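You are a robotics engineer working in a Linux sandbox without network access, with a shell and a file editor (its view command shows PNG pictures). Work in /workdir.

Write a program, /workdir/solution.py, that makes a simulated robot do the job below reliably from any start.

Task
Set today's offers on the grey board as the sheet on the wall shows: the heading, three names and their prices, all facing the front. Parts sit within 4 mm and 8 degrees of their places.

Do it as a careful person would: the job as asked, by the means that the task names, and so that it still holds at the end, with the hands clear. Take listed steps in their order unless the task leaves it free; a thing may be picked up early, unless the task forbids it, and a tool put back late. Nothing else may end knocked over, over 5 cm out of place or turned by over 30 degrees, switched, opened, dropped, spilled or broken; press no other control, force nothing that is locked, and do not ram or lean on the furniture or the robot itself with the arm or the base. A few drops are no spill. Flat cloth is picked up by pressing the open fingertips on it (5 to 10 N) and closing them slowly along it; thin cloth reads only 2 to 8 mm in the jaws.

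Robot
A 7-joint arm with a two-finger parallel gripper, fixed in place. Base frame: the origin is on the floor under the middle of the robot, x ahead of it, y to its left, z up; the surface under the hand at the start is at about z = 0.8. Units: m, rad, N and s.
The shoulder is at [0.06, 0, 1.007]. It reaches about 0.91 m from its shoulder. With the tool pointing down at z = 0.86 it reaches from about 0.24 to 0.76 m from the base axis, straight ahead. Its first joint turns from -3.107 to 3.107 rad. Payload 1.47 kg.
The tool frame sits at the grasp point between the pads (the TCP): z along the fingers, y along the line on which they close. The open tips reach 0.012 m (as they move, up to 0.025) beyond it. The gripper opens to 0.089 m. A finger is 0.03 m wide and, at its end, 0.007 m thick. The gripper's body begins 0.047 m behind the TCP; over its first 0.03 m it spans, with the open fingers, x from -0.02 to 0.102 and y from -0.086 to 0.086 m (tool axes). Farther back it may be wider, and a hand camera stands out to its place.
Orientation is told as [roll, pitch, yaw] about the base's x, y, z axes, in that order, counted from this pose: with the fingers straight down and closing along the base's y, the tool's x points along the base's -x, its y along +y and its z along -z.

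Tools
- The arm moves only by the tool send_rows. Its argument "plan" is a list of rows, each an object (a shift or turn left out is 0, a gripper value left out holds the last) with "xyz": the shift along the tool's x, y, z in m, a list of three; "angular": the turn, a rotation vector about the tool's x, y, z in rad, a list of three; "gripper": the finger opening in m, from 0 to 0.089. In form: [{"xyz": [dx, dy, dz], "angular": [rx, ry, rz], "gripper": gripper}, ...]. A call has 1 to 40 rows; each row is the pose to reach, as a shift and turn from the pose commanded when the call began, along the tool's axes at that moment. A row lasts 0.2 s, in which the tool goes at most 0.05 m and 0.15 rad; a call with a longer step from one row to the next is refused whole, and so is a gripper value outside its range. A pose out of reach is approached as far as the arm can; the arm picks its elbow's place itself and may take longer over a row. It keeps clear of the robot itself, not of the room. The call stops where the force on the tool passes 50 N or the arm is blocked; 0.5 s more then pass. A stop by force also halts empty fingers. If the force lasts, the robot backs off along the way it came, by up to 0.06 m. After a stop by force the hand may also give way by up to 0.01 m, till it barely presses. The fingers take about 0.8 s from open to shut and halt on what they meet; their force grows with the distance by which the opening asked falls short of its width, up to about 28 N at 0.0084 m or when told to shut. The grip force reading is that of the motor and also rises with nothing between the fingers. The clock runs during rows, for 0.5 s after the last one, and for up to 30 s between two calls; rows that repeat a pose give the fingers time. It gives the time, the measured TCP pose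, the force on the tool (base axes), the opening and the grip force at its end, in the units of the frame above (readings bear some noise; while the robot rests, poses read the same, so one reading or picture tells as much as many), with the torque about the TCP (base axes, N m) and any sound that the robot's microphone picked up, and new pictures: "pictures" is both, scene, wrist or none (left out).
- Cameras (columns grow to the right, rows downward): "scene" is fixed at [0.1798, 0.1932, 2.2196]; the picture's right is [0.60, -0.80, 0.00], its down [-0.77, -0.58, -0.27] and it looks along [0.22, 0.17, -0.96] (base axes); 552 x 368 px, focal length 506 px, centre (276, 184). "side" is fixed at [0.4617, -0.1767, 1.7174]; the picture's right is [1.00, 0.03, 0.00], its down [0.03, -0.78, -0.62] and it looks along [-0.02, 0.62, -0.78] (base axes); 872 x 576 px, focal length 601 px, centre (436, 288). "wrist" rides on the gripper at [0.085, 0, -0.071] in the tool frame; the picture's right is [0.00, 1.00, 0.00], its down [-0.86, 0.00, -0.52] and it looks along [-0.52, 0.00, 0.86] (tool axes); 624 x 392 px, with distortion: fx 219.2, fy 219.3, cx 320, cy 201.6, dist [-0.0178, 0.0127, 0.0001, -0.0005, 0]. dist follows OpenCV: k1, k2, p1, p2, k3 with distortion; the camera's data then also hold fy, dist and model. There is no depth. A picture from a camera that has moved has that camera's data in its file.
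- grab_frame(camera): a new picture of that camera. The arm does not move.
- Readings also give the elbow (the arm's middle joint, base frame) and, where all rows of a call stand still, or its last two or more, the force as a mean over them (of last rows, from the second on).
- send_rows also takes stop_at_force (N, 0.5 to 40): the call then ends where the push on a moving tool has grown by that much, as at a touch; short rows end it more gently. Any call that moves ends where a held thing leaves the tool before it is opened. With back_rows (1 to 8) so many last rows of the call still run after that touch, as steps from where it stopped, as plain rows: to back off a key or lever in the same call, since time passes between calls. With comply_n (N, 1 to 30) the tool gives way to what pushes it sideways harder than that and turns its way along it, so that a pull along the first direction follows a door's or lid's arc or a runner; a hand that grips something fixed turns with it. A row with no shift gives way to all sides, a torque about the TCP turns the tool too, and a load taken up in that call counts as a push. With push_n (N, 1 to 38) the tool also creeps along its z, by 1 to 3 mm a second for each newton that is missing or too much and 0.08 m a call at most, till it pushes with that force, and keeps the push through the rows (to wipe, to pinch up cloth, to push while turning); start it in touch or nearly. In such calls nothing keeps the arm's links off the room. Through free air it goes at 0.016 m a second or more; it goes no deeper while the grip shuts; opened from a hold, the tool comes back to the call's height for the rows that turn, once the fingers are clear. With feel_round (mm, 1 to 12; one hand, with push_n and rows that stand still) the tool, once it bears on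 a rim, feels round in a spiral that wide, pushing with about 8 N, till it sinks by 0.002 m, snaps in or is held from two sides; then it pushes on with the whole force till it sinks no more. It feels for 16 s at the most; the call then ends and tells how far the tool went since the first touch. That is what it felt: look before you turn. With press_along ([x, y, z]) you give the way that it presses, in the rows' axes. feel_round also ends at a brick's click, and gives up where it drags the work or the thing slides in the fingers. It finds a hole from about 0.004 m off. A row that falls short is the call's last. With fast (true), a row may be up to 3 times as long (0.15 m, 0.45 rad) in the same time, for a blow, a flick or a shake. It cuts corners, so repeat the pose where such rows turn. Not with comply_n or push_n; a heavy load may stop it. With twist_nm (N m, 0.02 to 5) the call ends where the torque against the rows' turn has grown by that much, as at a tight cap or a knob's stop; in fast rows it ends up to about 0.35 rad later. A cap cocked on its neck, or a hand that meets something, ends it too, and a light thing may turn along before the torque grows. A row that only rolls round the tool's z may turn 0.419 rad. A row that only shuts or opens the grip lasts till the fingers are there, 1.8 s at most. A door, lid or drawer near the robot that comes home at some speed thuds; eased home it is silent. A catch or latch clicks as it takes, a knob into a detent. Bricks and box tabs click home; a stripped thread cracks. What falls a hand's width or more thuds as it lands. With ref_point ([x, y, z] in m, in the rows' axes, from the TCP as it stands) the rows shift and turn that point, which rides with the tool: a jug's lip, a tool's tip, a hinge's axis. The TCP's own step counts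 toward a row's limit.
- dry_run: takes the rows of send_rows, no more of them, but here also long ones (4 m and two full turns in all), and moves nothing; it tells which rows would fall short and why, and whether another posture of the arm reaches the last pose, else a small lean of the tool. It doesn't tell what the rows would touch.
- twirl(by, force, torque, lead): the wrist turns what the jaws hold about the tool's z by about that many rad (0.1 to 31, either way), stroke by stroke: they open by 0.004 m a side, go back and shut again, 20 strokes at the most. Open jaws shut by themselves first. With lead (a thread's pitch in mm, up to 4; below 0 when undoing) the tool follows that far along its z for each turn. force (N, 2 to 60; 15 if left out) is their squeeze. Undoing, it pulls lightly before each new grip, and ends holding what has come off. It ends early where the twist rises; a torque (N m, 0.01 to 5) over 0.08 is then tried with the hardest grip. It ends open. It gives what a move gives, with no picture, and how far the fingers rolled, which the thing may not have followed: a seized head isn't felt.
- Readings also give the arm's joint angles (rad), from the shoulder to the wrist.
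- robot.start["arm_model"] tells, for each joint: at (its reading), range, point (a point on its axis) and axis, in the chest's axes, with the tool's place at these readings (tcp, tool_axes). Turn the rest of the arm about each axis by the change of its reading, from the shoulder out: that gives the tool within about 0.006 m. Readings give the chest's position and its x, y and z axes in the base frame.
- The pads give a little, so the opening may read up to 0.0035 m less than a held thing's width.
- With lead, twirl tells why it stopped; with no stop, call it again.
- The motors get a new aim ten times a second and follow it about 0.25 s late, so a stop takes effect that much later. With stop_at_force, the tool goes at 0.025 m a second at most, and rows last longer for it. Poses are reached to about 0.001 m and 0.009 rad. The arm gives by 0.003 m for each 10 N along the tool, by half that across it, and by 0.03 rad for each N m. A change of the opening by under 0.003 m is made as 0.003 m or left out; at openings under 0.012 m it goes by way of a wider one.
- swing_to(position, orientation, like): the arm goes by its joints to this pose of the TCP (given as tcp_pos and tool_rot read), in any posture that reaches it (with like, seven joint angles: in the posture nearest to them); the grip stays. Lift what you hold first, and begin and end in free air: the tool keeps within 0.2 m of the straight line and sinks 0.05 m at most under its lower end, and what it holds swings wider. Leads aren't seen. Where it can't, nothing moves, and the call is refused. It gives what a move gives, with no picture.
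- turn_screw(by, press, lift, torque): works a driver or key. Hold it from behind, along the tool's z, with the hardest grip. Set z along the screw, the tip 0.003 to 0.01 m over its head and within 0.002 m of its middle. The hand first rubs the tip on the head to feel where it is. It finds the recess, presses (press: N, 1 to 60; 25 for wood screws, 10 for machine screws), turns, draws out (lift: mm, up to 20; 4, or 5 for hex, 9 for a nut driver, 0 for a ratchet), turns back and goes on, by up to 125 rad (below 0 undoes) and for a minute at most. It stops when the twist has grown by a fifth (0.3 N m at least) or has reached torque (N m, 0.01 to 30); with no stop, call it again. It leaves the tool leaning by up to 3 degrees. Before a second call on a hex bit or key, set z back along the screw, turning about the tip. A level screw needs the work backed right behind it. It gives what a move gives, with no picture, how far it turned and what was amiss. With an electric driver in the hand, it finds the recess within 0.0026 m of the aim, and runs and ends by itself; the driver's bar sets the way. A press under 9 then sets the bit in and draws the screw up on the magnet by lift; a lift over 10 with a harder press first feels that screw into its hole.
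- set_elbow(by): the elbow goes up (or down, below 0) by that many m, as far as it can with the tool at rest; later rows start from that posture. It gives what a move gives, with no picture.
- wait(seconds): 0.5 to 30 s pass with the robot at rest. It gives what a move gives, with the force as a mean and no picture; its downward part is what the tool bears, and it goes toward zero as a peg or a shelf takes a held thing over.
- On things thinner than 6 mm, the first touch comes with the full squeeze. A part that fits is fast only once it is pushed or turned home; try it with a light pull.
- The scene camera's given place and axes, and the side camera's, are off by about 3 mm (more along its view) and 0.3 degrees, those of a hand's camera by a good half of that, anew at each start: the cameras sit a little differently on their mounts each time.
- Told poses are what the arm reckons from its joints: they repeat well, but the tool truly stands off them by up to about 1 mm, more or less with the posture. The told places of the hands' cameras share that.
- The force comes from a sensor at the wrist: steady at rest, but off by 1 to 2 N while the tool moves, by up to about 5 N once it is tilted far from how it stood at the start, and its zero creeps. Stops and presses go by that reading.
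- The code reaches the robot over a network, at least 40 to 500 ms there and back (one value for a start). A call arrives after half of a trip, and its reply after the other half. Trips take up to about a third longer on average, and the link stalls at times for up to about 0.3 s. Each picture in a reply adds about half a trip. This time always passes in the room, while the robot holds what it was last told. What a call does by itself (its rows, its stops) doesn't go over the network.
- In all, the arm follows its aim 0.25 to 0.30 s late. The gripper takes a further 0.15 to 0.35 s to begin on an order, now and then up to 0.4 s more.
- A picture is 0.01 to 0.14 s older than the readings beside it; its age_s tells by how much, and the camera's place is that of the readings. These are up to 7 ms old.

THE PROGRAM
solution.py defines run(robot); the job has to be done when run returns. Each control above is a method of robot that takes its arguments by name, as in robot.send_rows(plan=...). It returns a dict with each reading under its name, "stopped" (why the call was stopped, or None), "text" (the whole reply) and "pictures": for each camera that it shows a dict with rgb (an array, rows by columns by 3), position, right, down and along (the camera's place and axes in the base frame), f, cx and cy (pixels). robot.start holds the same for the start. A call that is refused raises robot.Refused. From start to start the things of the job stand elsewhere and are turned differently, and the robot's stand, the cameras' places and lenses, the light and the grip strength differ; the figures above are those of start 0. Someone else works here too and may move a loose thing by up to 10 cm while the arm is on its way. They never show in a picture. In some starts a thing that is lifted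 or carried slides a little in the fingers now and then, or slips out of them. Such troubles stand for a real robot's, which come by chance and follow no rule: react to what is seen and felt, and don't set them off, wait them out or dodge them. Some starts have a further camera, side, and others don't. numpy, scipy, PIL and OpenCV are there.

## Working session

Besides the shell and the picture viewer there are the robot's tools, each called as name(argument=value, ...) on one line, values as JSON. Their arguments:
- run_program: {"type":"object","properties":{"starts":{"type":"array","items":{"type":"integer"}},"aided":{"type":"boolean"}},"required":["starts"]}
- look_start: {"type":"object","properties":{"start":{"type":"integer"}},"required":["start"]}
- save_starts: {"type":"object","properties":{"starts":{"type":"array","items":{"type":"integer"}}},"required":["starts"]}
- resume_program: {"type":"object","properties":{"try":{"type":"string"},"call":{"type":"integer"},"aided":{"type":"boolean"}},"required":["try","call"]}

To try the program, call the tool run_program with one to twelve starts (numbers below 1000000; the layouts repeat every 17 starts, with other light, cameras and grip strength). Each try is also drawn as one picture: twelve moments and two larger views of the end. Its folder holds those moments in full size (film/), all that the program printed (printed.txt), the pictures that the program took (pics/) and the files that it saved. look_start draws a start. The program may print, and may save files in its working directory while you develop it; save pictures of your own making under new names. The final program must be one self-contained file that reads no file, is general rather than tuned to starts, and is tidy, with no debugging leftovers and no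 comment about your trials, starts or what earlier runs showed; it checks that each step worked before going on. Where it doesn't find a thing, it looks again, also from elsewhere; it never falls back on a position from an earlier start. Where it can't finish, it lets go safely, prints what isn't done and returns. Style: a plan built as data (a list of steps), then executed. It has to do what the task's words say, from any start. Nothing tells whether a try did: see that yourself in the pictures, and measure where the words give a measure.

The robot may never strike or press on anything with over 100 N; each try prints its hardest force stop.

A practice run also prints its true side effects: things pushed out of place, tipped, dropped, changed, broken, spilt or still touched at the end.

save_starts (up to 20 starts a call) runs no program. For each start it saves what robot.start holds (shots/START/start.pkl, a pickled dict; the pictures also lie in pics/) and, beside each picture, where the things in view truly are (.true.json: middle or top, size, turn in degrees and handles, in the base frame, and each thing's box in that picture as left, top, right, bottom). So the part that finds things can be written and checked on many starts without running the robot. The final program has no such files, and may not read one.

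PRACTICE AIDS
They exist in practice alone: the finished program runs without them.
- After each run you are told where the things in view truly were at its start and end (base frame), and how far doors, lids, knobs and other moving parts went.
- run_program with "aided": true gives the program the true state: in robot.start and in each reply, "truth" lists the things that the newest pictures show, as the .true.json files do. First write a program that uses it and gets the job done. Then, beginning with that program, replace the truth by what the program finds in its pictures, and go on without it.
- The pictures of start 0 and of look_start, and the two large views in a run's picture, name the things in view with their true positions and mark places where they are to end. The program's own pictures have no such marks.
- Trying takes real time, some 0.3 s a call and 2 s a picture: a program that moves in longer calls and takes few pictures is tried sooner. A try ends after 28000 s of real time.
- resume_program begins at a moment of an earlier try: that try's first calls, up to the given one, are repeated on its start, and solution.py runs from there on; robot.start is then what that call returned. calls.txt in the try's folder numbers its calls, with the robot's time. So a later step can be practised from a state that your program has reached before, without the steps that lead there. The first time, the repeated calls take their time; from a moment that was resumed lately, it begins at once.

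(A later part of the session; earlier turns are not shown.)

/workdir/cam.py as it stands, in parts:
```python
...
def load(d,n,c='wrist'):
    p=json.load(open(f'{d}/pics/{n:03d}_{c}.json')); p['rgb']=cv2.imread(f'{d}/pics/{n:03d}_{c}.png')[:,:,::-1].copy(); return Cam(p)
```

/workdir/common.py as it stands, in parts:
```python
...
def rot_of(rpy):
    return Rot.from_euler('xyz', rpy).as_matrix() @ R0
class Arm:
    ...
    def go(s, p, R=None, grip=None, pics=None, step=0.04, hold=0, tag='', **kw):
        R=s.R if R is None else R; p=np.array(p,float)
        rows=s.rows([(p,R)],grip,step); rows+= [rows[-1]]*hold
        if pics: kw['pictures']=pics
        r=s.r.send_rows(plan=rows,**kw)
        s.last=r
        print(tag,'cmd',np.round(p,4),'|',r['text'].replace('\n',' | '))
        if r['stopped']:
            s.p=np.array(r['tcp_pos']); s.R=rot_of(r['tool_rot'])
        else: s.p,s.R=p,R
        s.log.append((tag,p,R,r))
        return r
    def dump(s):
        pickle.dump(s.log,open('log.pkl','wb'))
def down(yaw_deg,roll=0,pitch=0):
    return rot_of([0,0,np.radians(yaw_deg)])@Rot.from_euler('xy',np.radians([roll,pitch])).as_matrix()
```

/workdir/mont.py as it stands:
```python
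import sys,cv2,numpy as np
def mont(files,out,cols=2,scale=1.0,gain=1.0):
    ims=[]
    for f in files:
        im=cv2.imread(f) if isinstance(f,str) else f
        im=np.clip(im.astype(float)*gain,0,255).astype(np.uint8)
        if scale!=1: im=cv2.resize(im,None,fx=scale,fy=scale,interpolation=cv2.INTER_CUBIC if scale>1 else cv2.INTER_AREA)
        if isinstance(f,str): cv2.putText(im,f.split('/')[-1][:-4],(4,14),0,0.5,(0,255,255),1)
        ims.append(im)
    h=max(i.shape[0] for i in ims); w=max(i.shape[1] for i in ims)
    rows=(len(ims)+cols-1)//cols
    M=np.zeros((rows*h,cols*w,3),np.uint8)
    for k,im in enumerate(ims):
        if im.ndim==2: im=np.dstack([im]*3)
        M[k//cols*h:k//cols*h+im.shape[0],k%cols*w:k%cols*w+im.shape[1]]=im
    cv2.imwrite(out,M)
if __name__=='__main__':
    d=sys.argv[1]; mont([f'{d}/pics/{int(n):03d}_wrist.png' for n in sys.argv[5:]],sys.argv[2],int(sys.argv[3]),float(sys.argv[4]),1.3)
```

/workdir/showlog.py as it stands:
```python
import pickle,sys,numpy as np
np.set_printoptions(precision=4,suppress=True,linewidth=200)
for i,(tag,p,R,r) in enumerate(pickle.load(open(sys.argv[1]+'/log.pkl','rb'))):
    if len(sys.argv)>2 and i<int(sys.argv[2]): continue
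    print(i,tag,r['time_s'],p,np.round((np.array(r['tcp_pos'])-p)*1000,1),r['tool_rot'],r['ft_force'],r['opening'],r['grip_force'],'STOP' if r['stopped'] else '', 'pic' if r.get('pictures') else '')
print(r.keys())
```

```bash
cd /workdir; grep -n "^wall" runs/004_start0/printed.txt | sed 's/joint angles.*chest axes//' | cut -c1-600|head -3; python3 showlog.py runs/004_start0 | head -24
```

```text
3:wall0.008,0 cmd [0.3973 0.695  0.895 ] | time_s: 5.0 | tcp_pos: [0.3518, 0.6481, 0.8946] | tool_rot: [0.002, 0.001, -0.789] | ft_force: [-0.1, 0.4, -0.5] | wrist_torque: [-0.06, 0.0, -0.01] | opening: 0.0077 | grip_force: 0.1 | : [[1.0, 0.0, 0.0], [0.0, 1.0, 0.0], [0.0, 0.0, 1.0]]
6:wall0.016,0 cmd [0.3973 0.695  0.895 ] | time_s: 14.6 | tcp_pos: [0.3519, 0.6478, 0.8945] | tool_rot: [0.004, 0.002, -0.789] | ft_force: [0.0, 0.7, 0.2] | wrist_torque: [-0.1, 0.0, -0.01] | opening: 0.0157 | grip_force: 0.1 | : [[1.0, 0.0, 0.0], [0.0, 1.0, 0.0], [0.0, 0.0, 1.0]]
9:wall0.024,0 cmd [0.3973 0.695  0.895 ] | time_s: 23.7 | tcp_pos: [0.3517, 0.6482, 0.8939] | tool_rot: [0.002, 0.002, -0.789] | ft_force: [0.7, 0.0, -0.2] | wrist_torque: [-0.01, 0.11, 0.0] | opening: 0.0234 | grip_force: 0.2 | : [[1.0, 0.0, 0.0], [0.0, 1.0, 0.0], [0.0, 0.0, 1.0]]
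0  2.1 [0.3195 0.6172 0.95  ] [-0.8  0.7  1. ] [0.002, 0.0, -0.787] [-0.2, 0.6, 0.5] 0.0297 0.0  
1  3.8 [0.3513 0.649  0.895 ] [-0.1 -0.7  0.3] [0.0, 0.0, -0.789] [0.3, 0.5, -0.4] 0.0077 0.1  
2 wall0.008,0 5.0 [0.3973 0.695  0.895 ] [-45.5 -46.9  -0.4] [0.002, 0.001, -0.789] [-0.1, 0.4, -0.5] 0.0077 0.1  
3  7.1 [0.3513 0.649  0.895 ] [-45.3 -46.7  -0.5] [0.002, 0.001, -0.789] [0.4, 0.2, 0.3] 0.0157 0.1  
4 wall0.016,0 14.6 [0.3973 0.695  0.895 ] [-45.4 -47.2  -0.5] [0.004, 0.002, -0.789] [0.0, 0.7, 0.2] 0.0157 0.1  
5  16.4 [0.3513 0.649  0.895 ] [-45.5 -46.7   0. ] [0.002, 0.002, -0.789] [0.2, 0.0, -0.2] 0.0234 0.1  
6 wall0.024,0 23.7 [0.3973 0.695  0.895 ] [-45.6 -46.8  -1.1] [0.002, 0.002, -0.789] [0.7, 0.0, -0.2] 0.0234 0.2  
7  25.5 [0.3513 0.649  0.895 ] [-45.7 -46.7  -0.6] [0.004, 0.002, -0.789] [0.3, 0.2, -0.1] 0.0395 0.1  
8 wall0.04,0 33.0 [0.3973 0.695  0.895 ] [-45.3 -46.8  -0.9] [0.002, 0.002, -0.789] [0.2, 0.4, 0.2] 0.0395 0.1  
9  34.9 [0.3513 0.649  0.895 ] [-45.4 -46.8  -0.1] [0.087, 0.006, -0.782] [0.1, 0.1, 0.2] 0.0157 0.0  
10 wall0.016,-5 42.2 [0.3973 0.695  0.895 ] [-45.8 -46.6  -0.2] [0.087, 0.006, -0.782] [0.1, 0.5, 0.2] 0.0157 0.0  
11  43.9 [0.3513 0.649  0.895 ] [-45.7 -47.1  -0.1] [0.176, 0.002, -0.784] [0.3, 0.2, 0.1] 0.0157 0.1  
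12 wall0.016,-10 51.2 [0.3973 0.695  0.895 ] [-45.2 -46.4  -1.1] [0.174, 0.002, -0.784] [0.3, 0.6, 0.3] 0.0157 0.1  
13  52.9 [0.3054 0.6031 0.92  ] [-46.1 -46.8  -1.1] [0.002, 0.0, -0.786] [0.4, 0.3, 0.3] 0.0196 0.0  
14  53.8 [0.299 0.61  0.906] [-45.1 -46.7  -0.5] [0.0, -0.002, -0.768] [0.2, 0.8, 0.7] 0.0196 0.0  
15  55.0 [0.299 0.61  0.856] [-42.4 -43.7   8.1] [0.014, -0.002, -0.768] [3.6, 1.1, 13.8] 0.0231 3.9  
16  61.1 [0.299 0.61  0.856] [-42.6 -43.3   8. ] [0.016, 0.009, -0.773] [2.8, 1.5, 11.1] 0.0234 21.7  
17 drag 62.4 [0.2955 0.6065 0.856 ] [-40.8 -41.6   9.5] [0.021, 0.011, -0.773] [4.6, 4.9, 12.3] 0.0217 16.8  
18 drag 63.7 [0.2919 0.6029 0.856 ] [-41.8 -42.9  13.5] [0.025, 0.007, -0.768] [1.1, -1.9, 19.2] 0.0 21.7  
19 drag 65.0 [0.2884 0.5994 0.856 ] [-40.6 -41.4  13.4] [0.03, 0.01, -0.77] [3.3, 3.1, 16.3] 0.0 21.7  
20 drag 66.3 [0.2849 0.5959 0.856 ] [-40.4 -40.9  12.5] [0.03, 0.01, -0.77] [4.2, 3.5, 15.4] 0.0 21.4  pic
21  69.0 [0.2849 0.5959 0.856 ] [-40.3 -41.1  12.4] [0.03, 0.01, -0.77] [0.0, 0.3, 0.4] 0.0199 0.0  
22  70.1 [0.2849 0.5959 0.936 ] [-46.3 -47.4  -1.7] [0.002, 0.005, -0.77] [0.1, 0.0, -0.2] 0.0199 0.1  
23  72.2 [0.4539 0.3839 1.    ] [-46.4 -47.3  -0.6] [0.002, 0.005, -0.787] [0.4, 0.0, 0.6] 0.0301 0.0  
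```

```bash
cd /workdir; sed -n 3,5p runs/004_start0/printed.txt; head -5 runs/004_start0/calls.txt; python3 -c "
import pickle
L=pickle.load(open('runs/004_start0/log.pkl','rb'))
for i in (2,4,15): print({k:v for k,v in L[i][3].items() if k not in('truth','pictures')})"
```

```text
wall0.008,0 cmd [0.3973 0.695  0.895 ] | time_s: 5.0 | tcp_pos: [0.3518, 0.6481, 0.8946] | tool_rot: [0.002, 0.001, -0.789] | ft_force: [-0.1, 0.4, -0.5] | wrist_torque: [-0.06, 0.0, -0.01] | opening: 0.0077 | grip_force: 0.1 | joint angles: [1.147, 1.218, 0.009, 0.339, -0.007, 1.583, -1.204] | elbow: [0.18, 0.267, 1.0587] | out of reach, approached as far as the arm can: row 2 (row 2: the arm is stretched; short by 0.004 m and 0.0 rad) | joints allow a turn about the tool's z of: [4.363, -1.92] | chest position: [0.0001, -0.0001, 1.0071] | chest axes: [[1.0, 0.0, 0.0], [0.0, 1.0, 0.0], [0.0, 0.0, 1.0]]
RES 0.008 0 0.09468159800087868 [-0.1, 0.4, -0.5] [-0.06, 0.0, -0.01]
 cmd [0.3513 0.649  0.895 ] | time_s: 7.1 | tcp_pos: [0.306, 0.6023, 0.8945] | tool_rot: [0.002, 0.001, -0.789] | ft_force: [0.4, 0.2, 0.3] | mean force: [0.15, -0.13, -0.24] | wrist_torque: [-0.03, 0.08, -0.01] | opening: 0.0157 | grip_force: 0.1 | joint angles: [1.18, 0.693, 0.005, 1.267, -0.003, 1.18, -1.168] | elbow: [0.1461, 0.2101, 1.1991] | joints allow a turn about the tool's z of: [4.538, -2.094] | chest position: [0.0001, -0.0001, 1.0071] | chest axes: [[1.0, 0.0, 0.0], [0.0, 1.0, 0.0], [0.0, 0.0, 1.0]]
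1 2.1 s send_rows
2 3.8 s send_rows
3 5.0 s send_rows
4 7.1 s send_rows
5 14.6 s send_rows
{'stopped': None, 'text': "time_s: 5.0\ntcp_pos: [0.3518, 0.6481, 0.8946]\ntool_rot: [0.002, 0.001, -0.789]\nft_force: [-0.1, 0.4, -0.5]\nwrist_torque: [-0.06, 0.0, -0.01]\nopening: 0.0077\ngrip_force: 0.1\njoint angles: [1.147, 1.218, 0.009, 0.339, -0.007, 1.583, -1.204]\nelbow: [0.18, 0.267, 1.0587]\nout of reach, approached as far as the arm can: row 2 (row 2: the arm is stretched; short by 0.004 m and 0.0 rad)\njoints allow a turn about the tool's z of: [4.363, -1.92]\nchest position: [0.0001, -0.0001, 1.0071]\nchest axes: [[1.0, 0.0, 0.0], [0.0, 1.0, 0.0], [0.0, 0.0, 1.0]]", 'time_s': 5.0, 'tcp_pos': [0.3518, 0.6481, 0.8946], 'tool_rot': [0.002, 0.001, -0.789], 'ft_force': [-0.1, 0.4, -0.5], 'wrist_torque': [-0.06, 0.0, -0.01], 'opening': 0.0077, 'grip_force': 0.1, 'joint angles': [1.147, 1.218, 0.009, 0.339, -0.007, 1.583, -1.204], 'elbow': [0.18, 0.267, 1.0587], 'out of reach, approached as far as the arm can': 'row 2 (row 2: the arm is stretched; short by 0.004 m and 0.0 rad)', "joints allow a turn about the tool's z of": [4.363, -1.92], 'chest position': [0.0001, -0.0001, 1.0071], 'chest axes': [[1.0, 0.0, 0.0], [0.0, 1.0, 0.0], [0.0, 0.0, 1.0]]}
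{'stopped': None, 'text': "time_s: 14.6\ntcp_pos: [0.3519, 0.6478, 0.8945]\ntool_rot: [0.004, 0.002, -0.789]\nft_force: [0.0, 0.7, 0.2]\nwrist_torque: [-0.1, 0.0, -0.01]\nopening: 0.0157\ngrip_force: 0.1\njoint angles: [1.145, 1.126, 0.009, 0.51, -0.009, 1.504, -1.203]\nelbow: [0.1782, 0.2619, 1.086]\njoints allow a turn about the tool's z of: [4.363, -1.92]\nchest position: [0.0001, -0.0001, 1.0071]\nchest axes: [[1.0, 0.0, 0.0], [0.0, 1.0, 0.0], [0.0, 0.0, 1.0]]", 'time_s': 14.6, 'tcp_pos': [0.3519, 0.6478, 0.8945], 'tool_rot': [0.004, 0.002, -0.789], 'ft_force': [0.0, 0.7, 0.2], 'wrist_torque': [-0.1, 0.0, -0.01], 'opening': 0.0157, 'grip_force': 0.1, 'joint angles': [1.145, 1.126, 0.009, 0.51, -0.009, 1.504, -1.203], 'elbow': [0.1782, 0.2619, 1.086], "joints allow a turn about the tool's z of": [4.363, -1.92], 'chest position': [0.0001, -0.0001, 1.0071], 'chest axes': [[1.0, 0.0, 0.0], [0.0, 1.0, 0.0], [0.0, 0.0, 1.0]]}
{'stopped': None, 'text': "time_s: 55.0\ntcp_pos: [0.2566, 0.5663, 0.8641]\ntool_rot: [0.014, -0.002, -0.768]\nft_force: [3.6, 1.1, 13.8]\nwrist_torque: [0.09, -0.18, -0.05]\nopening: 0.0231\ngrip_force: 3.9\njoint angles: [1.211, 0.524, 0.033, 1.632, -0.03, 0.974, -1.117]\nelbow: [0.1258, 0.1801, 1.2341]\njoints allow a turn about the tool's z of: [4.538, -2.443]\nchest position: [0.0001, -0.0002, 1.0071]\nchest axes: [[1.0, 0.0, 0.0], [0.0, 1.0, 0.0001], [0.0, -0.0001, 1.0]]", 'time_s': 55.0, 'tcp_pos': [0.2566, 0.5663, 0.8641], 'tool_rot': [0.014, -0.002, -0.768], 'ft_force': [3.6, 1.1, 13.8], 'wrist_torque': [0.09, -0.18, -0.05], 'opening': 0.0231, 'grip_force': 3.9, 'joint angles': [1.211, 0.524, 0.033, 1.632, -0.03, 0.974, -1.117], 'elbow': [0.1258, 0.1801, 1.2341], "joints allow a turn about the tool's z of": [4.538, -2.443], 'chest position':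 [0.0001, -0.0002, 1.0071], 'chest axes': [[1.0, 0.0, 0.0], [0.0, 1.0, 0.0001], [0.0, -0.0001, 1.0]]}
```

```bash
cd /workdir; sed -i "s/if r\['stopped'\]:/if r['stopped'] or 'out of reach' in r['text']:/" common.py; cat common.py > solution.py; cat >> solution.py <<'EOF'
def run(robot):
    a=Arm(robot)
    B=np.array([0.468,0.256,0]); u=np.array([1,-1,0])/2**.5; v=np.array([1,1,0])/2**.5; z=np.array([0,0,1.])
    P=lambda a_,b_,c_: B+a_*u+b_*v+c_*z
    a.go(P(0,0.0,1.08),down(-45),grip=0.03)
    a.go(P(-0.26,0.05,0.95),down(-45),grip=0.03)
    for g,roll in ((0.008,0),(0.016,0),(0.024,0),(0.04,0),(0.016,-4),(0.016,-10)):
        a.go(P(-0.26,0.1,0.895),down(-45,roll),grip=g,hold=3)
        r=a.go(P(-0.26,0.17,0.895),stop_at_force=3,step=0.002,tag=f'wall{g},{roll}')
        print('RES',g,roll,(np.array(r['tcp_pos'])-B)@v,r['ft_force'],r['wrist_torque'],r['stopped'])
    a.go(P(-0.26,0.03,0.92),down(-45),grip=0.02)
    t=np.array([0.328,0.517,0.856]); R=down(-46)
    a.go(t+0.05*z,R); r=a.go(t,R,stop_at_force=5); 
    if r['stopped']: return
    a.go(t,R,grip=0,hold=2)
    for k in range(1,5):
        r=a.go(t-0.005*k*v,R,step=0.002,tag='drag',pics='wrist' if k==4 else 'none',stop_at_force=15); print('RES drag',r['tcp_pos'],r['ft_force'],r['wrist_torque'],r['stopped'])
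        if r['stopped'] or np.linalg.norm(r['ft_force'])>12: break
    a.go(a.p,grip=0.02,hold=3); a.go(a.p+0.08*z,pics='both')
    a.go(P(0.0,-0.02,1.0),down(-45),grip=0.03)
    a.go(P(0.0,-0.02,1.0),down(-135))
    a.go(P(0.15,-0.02,1.0),down(-225),pics='wrist',hold=3)
    a.go(P(0.24,0.0,0.95),down(-225),pics='wrist',hold=3)
    a.go(P(0.24,-0.18,0.95),down(-225),pics='wrist',hold=3)
    a.dump()
EOF
cat > t5.py <<'EOF'
import numpy as np,glob,json
u=np.array([1,-1,0])/2**.5; v=np.array([1,1,0])/2**.5; z=np.array([0,0,1.]); S=np.array([0.06,0,1.007])
def margin(p,a):
    d=p+0.247*a-S; al=d@a; pe=np.sqrt(d@d-al*al); return 0.6487-np.hypot(al,pe-0.076)
boards={4:(0.539,0.327),9:(0.539,0.398),10:(0.504,0.362),12:(0.398,0.398),16:(0.468,0.256)}
for s in range(17):
    T={}
    for f in glob.glob(f'shots/{s}/pics/*.true.json'):
        for t in json.load(open(f))['things']: T[(t['name'],tuple(t['centre']))]=t
    b=[t['centre'] for t in T.values() if t['name']=='offers board']; b=np.array(b[0]) if b else np.array(boards[s]+(0,)); b[2]=0
    m={n[0].split()[-2]+str(i):round(1000*margin(np.array(n[1])+0.044*z,z)) for i,n in enumerate(T) if 'holder' not in n[0] and 'board' not in n[0]}
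    print(s,{k:x for k,x in m.items() if x<10},'head slot',round(1000*margin(b+0.0825*v+0.955*z,z)),'row1',round(1000*margin(b+0.0275*v+0.092*u+0.93*z,z)))
EOF
python3 t5.py
```

```text
0 {'seven10': -9} head slot 40 row1 92
1 {'heading0': 1, 'seven10': -12} head slot -8 row1 45
2 {} head slot 38 row1 83
3 {} head slot 125 row1 159
4 {'eight6': 5, 'two7': -26, 'seven10': -55, 'four11': -31} head slot 32 row1 69
5 {} head slot 125 row1 159
6 {} head slot 131 row1 174
7 {'heading0': -4} head slot 85 row1 145
8 {'seven10': 7} head slot 40 row1 92
9 {'eight6': 4, 'two7': -31, 'seven10': -54, 'four11': -25} head slot -10 row1 36
10 {'heading0': -3, 'two7': 6, 'seven10': -22, 'four11': 0} head slot 38 row1 83
11 {'heading0': 8, 'two7': 3, 'seven10': -35, 'four11': -17} head slot 40 row1 92
12 {} head slot 85 row1 145
13 {} head slot 85 row1 129
14 {} head slot 85 row1 145
15 {} head slot 87 row1 139
16 {'two7': 2, 'seven10': 0} head slot 125 row1 159
```

run_program(starts=[5], aided=true)

```text
start 5: the program ran to its end; ended at 66 s after 29 calls; force stops 0; side effects: none; picture: runs/005_start5/film.png
truly, at the start (base frame, m): heading plate middle [0.365, 0.553, 0.83], turned -46.0 degrees; noodle name plate middle [0.29, 0.481, 0.83], turned -46.0 degrees; number seven tile middle [0.581, 0.111, 0.83], turned -47.0 degrees; number eight tile middle [0.533, 0.066, 0.83], turned -47.0 degrees; number zero tile middle [0.577, 0.019, 0.83], turned -47.0 degrees; salt name plate middle [0.216, 0.408, 0.83], turned -46.0 degrees; number eight tile middle [0.673, 0.109, 0.83], turned -47.0 degrees; number two tile middle [0.717, 0.062, 0.83], turned -47.0 degrees; number five tile middle [0.621, -0.028, 0.83], turned -47.0 degrees; vinegar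 name plate middle [0.328, 0.517, 0.83], turned -46.0 degrees; number seven tile middle [0.722, 0.154, 0.83], turned -47.0 degrees; number four tile middle [0.678, 0.201, 0.83], turned -47.0 degrees; number zero tile middle [0.63, 0.156, 0.83], turned -47.0 degrees; offers board middle [0.468, 0.256, 0.851], turned -45.0 degrees; polenta name plate middle [0.253, 0.444, 0.83], turned -46.0 degrees; name plate holder middle [0.29, 0.481, 0.809], turned -46.0 degrees
truly, at the end (base frame, m): heading plate middle [0.353, 0.541, 0.83], turned -46.0 degrees; noodle name plate middle [0.278, 0.468, 0.83], turned -46.0 degrees; number seven tile middle [0.581, 0.111, 0.83], turned -47.0 degrees; number eight tile middle [0.533, 0.066, 0.83], turned -47.0 degrees; number zero tile middle [0.577, 0.019, 0.83], turned -47.0 degrees; salt name plate middle [0.204, 0.396, 0.83], turned -46.0 degrees; number eight tile middle [0.673, 0.109, 0.83], turned -47.0 degrees; number two tile middle [0.717, 0.062, 0.83], turned -47.0 degrees; number five tile middle [0.621, -0.028, 0.83], turned -47.0 degrees; vinegar name plate middle [0.315, 0.504, 0.83], turned -46.0 degrees; number seven tile middle [0.722, 0.154, 0.83], turned -47.0 degrees; number four tile middle [0.678, 0.201, 0.83], turned -47.0 degrees; number zero tile middle [0.63, 0.156, 0.83], turned -47.0 degrees; number three tile middle [0.625, 0.064, 0.83], turned -47.0 degrees; number one tile middle [0.669, 0.017, 0.83], turned -47.0 degrees; number tile holder middle [0.649, 0.087, 0.809], turned -47.0 degrees
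.0, 0.0, 1.0]]
 cmd [0.4539 0.2419 1.    ] | time_s: 55.1 | tcp_pos: [0.4544, 0.2424, 1.0003] | tool_rot: [0.0, 0.002, -0.78] | ft_force: [0.4, 0.1, 0.1] | wrist_torque: [-0.02, 0.06, 0.0] | opening: 0.03 | grip_force: 0.0 | joint angles: [0.565, -0.042, -0.016, 1.991, 0.002, 1.192, -1.812] | elbow: [0.094, 0.021, 1.302] | joints allow a turn about the tool's z of: [4.712, -1.222] | chest position: [0.0002, 0.0, 1.007] | chest axes: [[1.0, -0.0001, 0.0], [0.0001, 1.0, 0.0], [0.0, 0.0, 1.0]]
 cmd [0.4539 0.2419 1.    ] | time_s: 58.3 | tcp_pos: [0.4542, 0.2425, 0.9998] | tool_rot: [0.0, 0.001, -2.353] | ft_force: [0.2, -0.3, 0.2] | wrist_torque: [0.04, 0.04, 0.0] | opening: 0.03 | grip_force: 0.1 | joint angles: [0.52, -0.042, 0.031, 1.995, 0.002, 1.189, -0.239] | elbow: [0.094, 0.021, 1.302] | joints allow a turn about the tool's z of: [3.142, -2.793] | chest position: [0.0002, 0.0, 1.007] | chest axes: [[1.0, 0.0, 0.0], [0.0, 1.0, 0.0], [0.0, 0.0, 1.0]]
 cmd [0.5599 0.1358 1.    ] | time_s: 62.1 | tcp_pos: [0.5613, 0.1363, 0.9997] | tool_rot: [0.002, -0.002, 2.363] | ft_force: [0.3, -0.2, 0.3] | mean force: [0.49, -0.33, 0.29] | wrist_torque: [0.03, 0.05, 0.0] | opening: 0.03 | grip_force: 0.2 | joint angles: [0.489, 0.152, -0.243, 1.766, 0.04, 1.23, 1.016] | elbow: [0.15, 0.034, 1.289] | joints allow a turn about the tool's z of: [2.094, -4.014] | chest position: [0.0002, 0.0, 1.007] | chest axes: [[1.0, 0.0, 0.0], [0.0, 1.0, 0.0], [0.0, 0.0, 1.0]]
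 cmd [0.6377 0.0863 0.95  ] | time_s: 63.9 | tcp_pos: [0.6386, 0.0872, 0.9497] | tool_rot: [0.002, -0.002, 2.356] | ft_force: [0.6, 0.0, 0.3] | mean force: [0.92, -0.27, 0.17] | wrist_torque: [0.02, 0.09, 0.0] | opening: 0.03 | grip_force: 0.1 | joint angles: [0.368, 0.417, -0.271, 1.557, 0.117, 1.187, 0.862] | elbow: [0.2191, 0.0461, 1.255] | joints allow a turn about the tool's z of: [2.618, -4.189] | chest position: [0.0002, 0.0, 1.007] | chest axes: [[1.0, 0.0, 0.0], [0.0, 1.0, 0.0], [0.0, 0.0, 1.0]]
 cmd [ 0.5104 -0.041   0.95  ] | time_s: 66.2 | tcp_pos: [0.5118, -0.0403, 0.95] | tool_rot: [0.002, -0.002, 2.356] | ft_force: [0.5, -0.5, 0.2] | mean force: [0.23, -0.6, 0.13] | wrist_torque: [0.09, 0.07, 0.0] | opening: 0.03 | grip_force: 0.2 | joint angles: [0.281, -0.035, -0.365, 2.129, -0.016, 1.047, 0.709] | elbow: [0.102, -0.0069, 1.3019] | joints allow a turn about the tool's z of: [2.269, -3.665] | chest position: [0.0002, 0.0, 1.007] | chest axes: [[1.0, 0.0, 0.0], [0.0, 1.0, 0.0], [0.0, 0.0, 1.0]]
```

```bash
cd /workdir; grep RES runs/005_start5/printed.txt
```

```text
RES 0.008 0 0.13237038943812163 [-0.1, -0.9, 0.2] [0.05, 0.03, -0.01] stopped in row 19: the force on the tool changed by as much as was asked; the commanded pose now lies on the row's line, as far along as the tool got
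RES 0.016 0 0.12826917010723968 [-0.3, -1.0, 0.4] [0.06, 0.01, -0.01] stopped in row 17: the force on the tool changed by as much as was asked; the commanded pose now lies on the row's line, as far along as the tool got
RES 0.024 0 0.12494576823566292 [-0.1, -0.8, 0.8] [0.06, 0.0, -0.01] stopped in row 15: the force on the tool changed by as much as was asked; the commanded pose now lies on the row's line, as far along as the tool got
RES 0.04 0 0.11851109652686538 [0.0, -0.7, 0.8] [0.07, 0.01, -0.01] stopped in row 12: the force on the tool changed by as much as was asked; the commanded pose now lies on the row's line, as far along as the tool got
RES 0.016 -4 0.13123901858822318 [-0.5, -1.3, 0.5] [0.12, -0.04, 0.0] stopped in row 18: the force on the tool changed by as much as was asked; the commanded pose now lies on the row's line, as far along as the tool got
RES 0.016 -10 0.1366837408033596 [-0.3, -1.7, 0.5] [0.12, 0.01, -0.01] stopped in row 21: the force on the tool changed by as much as was asked; the commanded pose now lies on the row's line, as far along as the tool got
RES drag [0.3259, 0.5144, 0.8561] [2.5, 2.0, 0.3] [0.04, -0.05, 0.04] None
RES drag [0.322, 0.5102, 0.8558] [2.8, 1.6, 0.1] [0.08, 0.02, 0.01] None
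RES drag [0.3185, 0.5072, 0.8559] [2.7, 2.3, 0.1] [0.1, -0.07, -0.01] None
RES drag [0.315, 0.5038, 0.8555] [2.4, 2.6, 0.3] [0.11, -0.04, -0.02] None
```

```bash
cd /workdir; mkdir -p src; cat > src/p10_base.py <<'EOF'
"""Sets the day's offers on the stepped grey board as the sheet on the wall shows them.

The hand camera surveys the board, the sheet and the two holders. Every field of the sheet is
paired with the part that looks the same, the pairs become a list of steps, and the steps are run.
Units: m, rad, N.
"""
import copy
from dataclasses import dataclass, field

import cv2
import numpy as np
from scipy.ndimage import binary_fill_holes, gaussian_filter1d, map_coordinates
from scipy.optimize import least_squares, linear_sum_assignment
from scipy.spatial.transform import Rotation

UP = np.array([0.0, 0.0, 1.0])

# The things of the job. A rack's frame: x to the right as seen from the front, y to the back,
# z up from the counter. A slot is (x, y, height of its rim, length of the part that it takes).
COUNTER_Z = 0.8
HEIGHT, THICK, EDGE_RADIUS = 0.048, 0.008, 0.0008
HEADING, NAME, TILE = 0.16, 0.11, 0.03
SLOT_DEPTH, SLOT_PLAY = 0.012, 0.0012
BOARD_SLOTS = ([(0.0, 0.0825, 0.102, HEADING)]
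               + [(-0.056, 0.0275 - 0.055 * row, 0.076 - 0.026 * row, NAME) for row in range(3)]
               + [(0.022 + 0.035 * col, 0.0275 - 0.055 * row, 0.076 - 0.026 * row, TILE)
                  for row in range(3) for col in range(3)])
BOARD_BLOCKS = [((0.0, -0.0955 + 0.055 * k), (0.12, 0.0955), 0.024 + 0.026 * k) for k in range(4)]
HOLDER_SIZE = np.array([0.19, 0.25, 0.018])
PLATE_SLOTS = [(0.0, 0.052 * (k - 2), 0.018, HEADING if k == 4 else NAME) for k in range(5)]
TILE_SLOTS = [(0.064 * (col - 1), 0.066 * (row - 1.5), 0.018, TILE)
              for row in range(4) for col in range(3)]

# The arm and its hand.
TOOL_DOWN = np.diag([-1.0, 1.0, -1.0])
ARM_LENGTH, WRIST_OFFSET, TOOL_LENGTH = 0.6487, 0.076, 0.247
SHOULDER = np.array([0.06, 0.0, 1.007])
WRIST_RANGE = 2.8
WIDE_OPEN = 0.089


class Trouble(Exception):
    """A step did not work."""


def turn(axes, *angles):
    return Rotation.from_euler(axes, angles[0] if len(angles) == 1 else angles).as_matrix()


def wrap(angle):
    return (angle + np.pi) % (2 * np.pi) - np.pi


def unit(vectors):
    return vectors / np.maximum(np.linalg.norm(vectors, axis=-1, keepdims=True), 1e-12)


# ---------------------------------------------------------------- pictures

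class View:
    """A picture with its camera. 'hand' is the tool's pose and opening for the hand camera."""

    def __init__(self, picture, hand=None):
        rgb = np.asarray(picture["rgb"], np.float32) / 255 + 1e-3
        top, low = rgb.max(2), rgb.min(2)
        grey = (low > 0.7 * top) & (top >= np.percentile(top, 60)) & (top < 0.98)
        white = np.median(rgb[grey], 0) if grey.sum() > 500 else np.full(3, 0.6)
        self.rgb = (rgb / white).astype(np.float32)
        self.pos = np.array(picture["position"], float)
        self.axes = Rotation.from_matrix([picture["right"], picture["down"], picture["along"]]).as_matrix()
        self.focal = np.array([picture["f"], picture.get("fy") or picture["f"]], float)
        self.centre = np.array([picture["cx"], picture["cy"]], float)
        self.dist = np.zeros(5) if picture.get("dist") is None else np.array(picture["dist"], float)
        self.hand = hand

    def shifted(self, error):
        """The same picture from a camera that is off by 'error' (shift and turn in its own axes)."""
        view = copy.copy(self)
        view.pos = self.pos + error[:3] @ self.axes
        view.axes = Rotation.from_rotvec(error[3:]).as_matrix() @ self.axes
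        return view

    def project(self, points):
        local = (points - self.pos) @ self.axes.T
        x, y = np.moveaxis(np.clip(local[..., :2] / np.maximum(local[..., 2:], 1e-6), -3, 3), -1, 0)
        k1, k2, p1, p2, k3 = self.dist
        r2 = x * x + y * y
        gain = 1 + r2 * (k1 + r2 * (k2 + r2 * k3))
        bent = np.stack([x * gain + 2 * p1 * x * y + p2 * (r2 + 2 * x * x),
                         y * gain + 2 * p2 * x * y + p1 * (r2 + 2 * y * y)], -1)
        return bent * self.focal + self.centre

    def shows(self, points, margin=3):
        """Which points lie in the picture and are not behind the hand."""
        pixels = self.project(points)
        size = np.array(self.rgb.shape[1::-1])
        seen = ((pixels >= margin) & (pixels <= size - 1 - margin)).all(-1)
        seen &= (points - self.pos) @ self.axes[2] > 0.01
        if self.hand is not None:
            at = np.clip(np.round(pixels).astype(int), 0, size - 1)
            seen &= ~self.hand_mask()[at[..., 1], at[..., 0]]
        return seen

    def hand_mask(self):
        if not hasattr(self, "_hand_mask"):
            tcp, axes, opening = self.hand
            tip = 0.026 - 0.013 * max(0.0, (opening - 0.03) / 0.06) ** 2
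            inner = opening / 2 - 0.001
            links = [((inner, inner + 0.011), (tip - 0.025, tip + 0.002)),
                     ((inner, inner + 0.02), (tip - 0.055, tip - 0.016)),
                     ((0.0, 0.06), (-0.062, -0.046)),
                     ((inner - 0.004, inner + 0.042), (-0.062, tip - 0.055)),
                     ((inner, 0.058 + 0.4 * opening), (-0.062, tip - 0.062))]
            mask = np.zeros(self.rgb.shape[:2], np.uint8)
            for side in (-1, 1):
                for ys, zs in links:
                    corners = np.array([(x, side * y, z) for x in (-0.018, 0.018) for y in ys for z in zs])
                    hull = cv2.convexHull(np.round(self.project(tcp + corners @ axes.T)).astype(np.int32))
                    cv2.fillConvexPoly(mask, hull, 1)
            self._hand_mask = mask > 0
        return self._hand_mask

    def sample(self, points):
        """The colours at a grid of points."""
        pixels = self.project(points).astype(np.float32)
        return cv2.remap(self.rgb, pixels[..., 0], pixels[..., 1], cv2.INTER_LINEAR,
                         borderMode=cv2.BORDER_REPLICATE)


def grid(centre, x_axis, y_axis, width, height, step):
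    """Points on a plane, as rows (from +y down to -y) by columns, with 'centre' in the middle."""
    nx, ny = int(round(width / step / 2)), int(round(height / step / 2))
    xs, ys = np.arange(-nx, nx + 1) * step, np.arange(ny, -ny - 1, -1) * step
    return centre + xs[None, :, None] * x_axis + ys[:, None, None] * y_axis


def chroma(rgb):
    return (rgb.max(-1) - rgb.min(-1)) / (rgb.max(-1) + 0.03)


def is_wood(rgb):
    red, green, blue = np.moveaxis(rgb, -1, 0)
    return (blue < 0.72 * red) & (blue > 0.2 * red) & (green > 0.55 * red) & (green < 0.88 * red)


def best_match(layers, yaws, points):
    """The best place and turn of a pattern. layers: (map, function of local x, y giving weights)."""
    step = np.linalg.norm(points[0, 1] - points[0, 0])
    x_axis, y_axis = unit(points[0, 1] - points[0, 0]), unit(points[0, 0] - points[1, 0])
    offsets = grid(np.zeros(3), x_axis, y_axis, 0.36, 0.36, step)
    best = (-np.inf, None, None)
    for yaw in yaws:
        x, y, _ = np.moveaxis(offsets @ turn("z", yaw), -1, 0)
        score = sum(cv2.filter2D(image, -1, weights(x, y).astype(np.float32), borderType=cv2.BORDER_CONSTANT)
                    for image, weights in layers)
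        at = np.unravel_index(score.argmax(), score.shape)
        if score[at] > best[0]:
            best = (float(score[at]), points[at], yaw)
    return best


def spot_board(views):
    """The score (1 is perfect), rough place and turn of the board, from its pattern of dark slots."""
    step = 0.003
    points = grid(np.array([0.35, 0.0, COUNTER_Z]), np.eye(3)[0], np.eye(3)[1], 1.1, 1.7, step)
    area = sum(slot[3] for slot in BOARD_SLOTS) * 0.006 / step ** 2
    layers = []
    for rim in sorted({slot[2] for slot in BOARD_SLOTS}):
        darkness = np.zeros(points.shape[:2], np.float32)
        for view in views:
            rgb = view.sample(points + rim * UP)
            light = np.log(rgb.mean(2) + 0.03)
            groove = cv2.morphologyEx(light, cv2.MORPH_BLACKHAT, np.ones((5, 5), np.uint8))
            groove *= view.shows(points + rim * UP) & (cv2.blur(chroma(rgb), (7, 7)) < 0.25)
            darkness = np.maximum(darkness, np.clip(groove / 0.5, 0, 1))
        slots = [slot for slot in BOARD_SLOTS if slot[2] == rim]

        def weights(x, y, slots=slots):
            off = np.abs(y - slots[0][1])
            along = np.any([np.abs(x - slot[0]) < slot[3] / 2 for slot in slots], 0)
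            beside = (off > 0.008) & (off < 0.014) & (np.abs(x) < 0.12)
            return ((off < 0.003) * np.where(along, 1.0, -0.5 * (np.abs(x) < 0.12)) - 0.4 * beside) / area
        layers.append((darkness, weights))
    coarse = best_match(layers, np.radians(np.arange(-180, 1, 3)), points)
    return best_match(layers, coarse[2] + np.radians([-2, -1, 0, 1, 2]), points)
EOF
cat > t6.py <<'EOF'
exec(open('src/p10_base.py').read())
import pickle,time,json,glob
from common import rot_of
from mont import mont
for s in range(17):
    d=pickle.load(open(f'shots/{s}/start.pkl','rb'))
    hand=(np.array(d['tcp_pos']),rot_of(d['tool_rot']),d['opening'])
    V={c:View(p,hand if c=='wrist' else None) for c,p in d['pictures'].items()}
    t=time.time(); o=[]
    for ks in (['scene'],['scene','wrist']):
        sc,p,y=spot_board([V[k] for k in ks]); o.append((round(sc,2),p[:2].round(3).tolist(),round(np.degrees(y))))
    print(s,o,round(time.time()-t,1))
L=pickle.load(open('runs/003_start0/log.pkl','rb')); ims=[]
for i in (0,13,16,27):
    r=L[i][3]; v=View(r['pictures']['wrist'],(np.array(r['tcp_pos']),rot_of(r['tool_rot']),r['opening']))
    im=np.clip(v.rgb*180,0,255).astype(np.uint8)[:,:,::-1].copy(); im[v.hand_mask(),2]=160; im[is_wood(v.rgb),0]=255; ims.append(im)
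mont(ims,'tmp/a.png',2)
EOF
python3 t6.py; python3 -c "
import pickle
L=pickle.load(open('/workdir/runs/005_start5/log.pkl','rb'))
for t in L[-1][3]['truth']: print(t)"
```

```text
0 [(0.89, [0.467, 0.396], -45), (0.97, [0.467, 0.399], -45)] 5.0
1 [(0.98, [0.497, 0.435], -45), (0.92, [0.497, 0.435], -45)] 4.8
2 [(0.94, [0.506, 0.366], -45), (0.88, [0.506, 0.363], -45)] 4.8
3 [(0.52, [0.473, 0.261], -45), (0.79, [0.467, 0.258], -45)] 4.7
4 [(0.95, [0.575, 0.288], -45), (0.91, [0.575, 0.288], -45)] 4.7
5 [(0.64, [0.473, 0.258], -45), (0.81, [0.47, 0.258], -44)] 4.6
6 [(0.24, [0.722, 0.513], -45), (0.88, [0.434, 0.291], -45)] 4.7
7 [(0.87, [0.392, 0.393], -45), (0.63, [0.437, 0.435], -45)] 4.6
8 [(0.99, [0.467, 0.405], -45), (0.66, [0.467, 0.405], -45)] 4.7
9 [(0.96, [0.572, 0.36], -45), (0.93, [0.572, 0.36], -45)] 4.7
10 [(0.99, [0.503, 0.372], -45), (0.91, [0.503, 0.369], -45)] 4.8
11 [(0.55, [0.473, 0.393], -45), (0.94, [0.467, 0.396], -45)] 5.0
12 [(0.96, [0.437, 0.357], -45), (0.92, [0.437, 0.36], -45)] 5.1
13 [(0.57, [0.467, 0.327], -45), (0.91, [0.467, 0.327], -45)] 5.4
14 [(0.95, [0.398, 0.402], -45), (0.85, [0.398, 0.396], -45)] 5.4
15 [(0.98, [0.428, 0.36], -45), (0.96, [0.428, 0.363], -45)] 5.2
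16 [(0.91, [0.506, 0.219], -45), (0.89, [0.503, 0.222], -45)] 5.1
{'name': 'heading plate', 'centre': [0.353, 0.541, 0.83], 'size': [0.16, 0.008, 0.048], 'yaw': -46.0, 'tilt': 0, 'foot_top_z': [0.806, 0.854]}
{'name': 'noodle name plate', 'centre': [0.278, 0.468, 0.83], 'size': [0.11, 0.008, 0.048], 'yaw': -46.0, 'tilt': 0, 'foot_top_z': [0.806, 0.854]}
{'name': 'number seven tile', 'centre': [0.581, 0.111, 0.83], 'size': [0.03, 0.008, 0.048], 'yaw': -47.0, 'tilt': 0, 'foot_top_z': [0.806, 0.854]}
{'name': 'number eight tile', 'centre': [0.533, 0.066, 0.83], 'size': [0.03, 0.008, 0.048], 'yaw': -47.0, 'tilt': 0, 'foot_top_z': [0.806, 0.854]}
{'name': 'number zero tile', 'centre': [0.577, 0.019, 0.83], 'size': [0.03, 0.008, 0.048], 'yaw': -47.0, 'tilt': 0, 'foot_top_z': [0.806, 0.854]}
{'name': 'salt name plate', 'centre': [0.204, 0.396, 0.83], 'size': [0.11, 0.008, 0.048], 'yaw': -46.0, 'tilt': 0, 'foot_top_z': [0.806, 0.854]}
{'name': 'number eight tile', 'centre': [0.673, 0.109, 0.83], 'size': [0.03, 0.008, 0.048], 'yaw': -47.0, 'tilt': 0, 'foot_top_z': [0.806, 0.854]}
{'name': 'number two tile', 'centre': [0.717, 0.062, 0.83], 'size': [0.03, 0.008, 0.048], 'yaw': -47.0, 'tilt': 0, 'foot_top_z': [0.806, 0.854]}
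{'name': 'number five tile', 'centre': [0.621, -0.028, 0.83], 'size': [0.03, 0.008, 0.048], 'yaw': -47.0, 'tilt': 0, 'foot_top_z': [0.806, 0.854]}
{'name': 'vinegar name plate', 'centre': [0.315, 0.504, 0.83], 'size': [0.11, 0.008, 0.048], 'yaw': -46.0, 'tilt': 0, 'foot_top_z': [0.806, 0.854]}
{'name': 'number seven tile', 'centre': [0.722, 0.154, 0.83], 'size': [0.03, 0.008, 0.048], 'yaw': -47.0, 'tilt': 0, 'foot_top_z': [0.806, 0.854]}
{'name': 'number four tile', 'centre': [0.678, 0.201, 0.83], 'size': [0.03, 0.008, 0.048], 'yaw': -47.0, 'tilt': 0, 'foot_top_z': [0.806, 0.854]}
{'name': 'number zero tile', 'centre': [0.63, 0.156, 0.83], 'size': [0.03, 0.008, 0.048], 'yaw': -47.0, 'tilt': 0, 'foot_top_z': [0.806, 0.854]}
{'name': 'number three tile', 'centre': [0.625, 0.064, 0.83], 'size': [0.03, 0.008, 0.048], 'yaw': -47.0, 'tilt': 0, 'foot_top_z': [0.806, 0.854]}
{'name': 'number one tile', 'centre': [0.669, 0.017, 0.83], 'size': [0.03, 0.008, 0.048], 'yaw': -47.0, 'tilt': 0, 'foot_top_z': [0.806, 0.854]}
{'name': 'number tile holder', 'centre': [0.649, 0.087, 0.809], 'size': [0.2, 0.25, 0.018], 'yaw': -47.0, 'tilt': 0, 'foot_top_z': [0.8, 0.818]}
```

View /workdir/tmp/a.png

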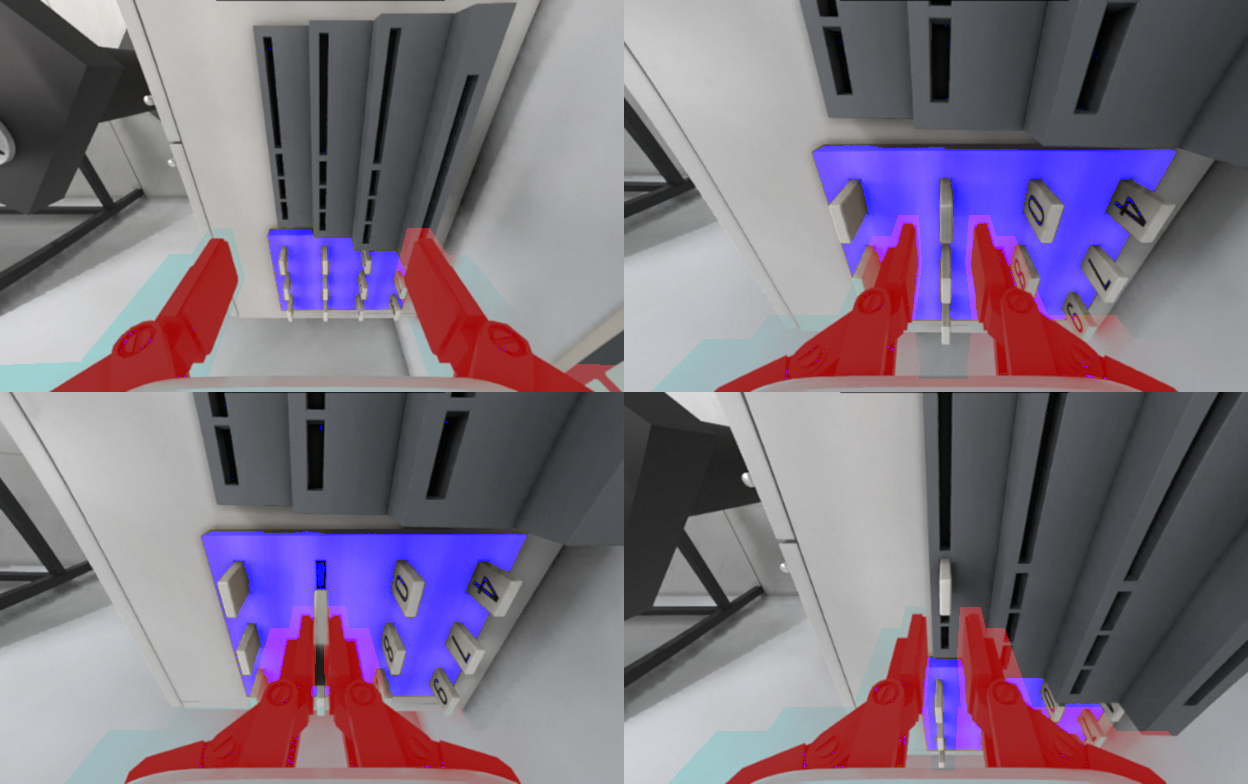

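```bash
cd /workdir; python3 - <<'EOF'
import numpy as np,glob,json
from scipy.spatial.distance import pdist
A=[];Bb=[]
for s in range(17):
    T={}
    for f in glob.glob(f'shots/{s}/pics/*.true.json'):
        for t in json.load(open(f))['things']: T[(t['name'],tuple(t['centre']))]=t
    t=[np.array(x['centre'][:2]) for x in T.values() if 'tile' in x['name'] and 'holder' not in x['name']][:9]
    p=[np.array(x['centre'][:2]) for x in T.values() if x['name'].endswith('plate')][:4]
    A.append([np.linalg.norm(t[1]-t[3])/2,np.linalg.norm(t[1]-t[7])/3,np.linalg.norm(t[0]-t[1]),np.linalg.norm(t[8]-t[5])/2,np.linalg.norm(p[0]-p[2])/4])
    A[-1]=[np.linalg.norm(t[1]-t[5])/2,np.linalg.norm(t[1]-t[7])/3,np.linalg.norm(t[8]-t[4])/2,np.linalg.norm(t[2]-t[6])/3,np.linalg.norm(p[0]-p[2])/4]
print(np.mean(A,0),np.std(A,0))
EOF
python3 - <<'EOF'
import re
p='/workdir/src/p10_base.py'
s=open(p).read()
s=s.replace('''HOLDER_SIZE = np.array([0.19, 0.25, 0.018])
''','')
s=s.replace('''BOARD_BLOCKS = [((0.0, -0.0955 + 0.055 * k), (0.12, 0.0955), 0.024 + 0.026 * k) for k in range(4)]
''','''BOARD_BLOCKS = [((-0.12, -0.0955 + 0.055 * k, 0.0), (0.12, 0.0955, 0.024 + 0.026 * k)) for k in range(4)]
PLATE_BLOCKS = [((-0.095, -0.125, 0.0), (0.095, 0.125, 0.018))]
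TILE_BLOCKS = [((-0.1, -0.125, 0.0), (0.1, 0.125, 0.018))]
''')
s=s.replace('''        darkness = np.zeros(points.shape[:2], np.float32)
''','''        darkness, count = np.zeros((2,) + points.shape[:2], np.float32)
''').replace('''            groove *= view.shows(points + rim * UP) & (cv2.blur(chroma(rgb), (7, 7)) < 0.25)
            darkness = np.maximum(darkness, np.clip(groove / 0.5, 0, 1))
''','''            seen = view.shows(points + rim * UP)
            darkness += np.clip(groove / 0.5, 0, 1) * seen * (cv2.blur(chroma(rgb), (7, 7)) < 0.25)
            count += seen
''').replace("layers.append((darkness, weights))","layers.append((darkness / np.maximum(count, 1), weights))")
open(p,'w').write(s)
EOF
python3 t6.py | cut -d'(' -f3
```

```text
[0.06397879 0.06602682 0.06395961 0.06606823 0.05203444] [2.59497195e-04 1.21537824e-04 1.88253432e-04 1.23663636e-04
 7.49401911e-05]
0.86, [0.467, 0.396], -45)] 5.6
0.88, [0.497, 0.435], -45)] 5.3
0.83, [0.506, 0.363], -45)] 5.3
0.48, [0.47, 0.258], -45)] 5.5
0.93, [0.572, 0.288], -45)] 5.2
0.58, [0.47, 0.258], -44)] 5.4
0.49, [0.434, 0.291], -45)] 5.3
0.41, [0.395, 0.396], -44)] 5.2
0.45, [0.467, 0.402], -45)] 5.2
0.92, [0.569, 0.363], -45)] 5.5
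0.73, [0.503, 0.369], -45)] 5.3
0.71, [0.47, 0.396], -45)] 5.3
0.92, [0.437, 0.36], -45)] 5.2
0.77, [0.467, 0.327], -45)] 5.4
0.65, [0.398, 0.396], -45)] 5.4
0.91, [0.428, 0.363], -45)] 5.2
0.87, [0.503, 0.219], -45)] 5.0
```

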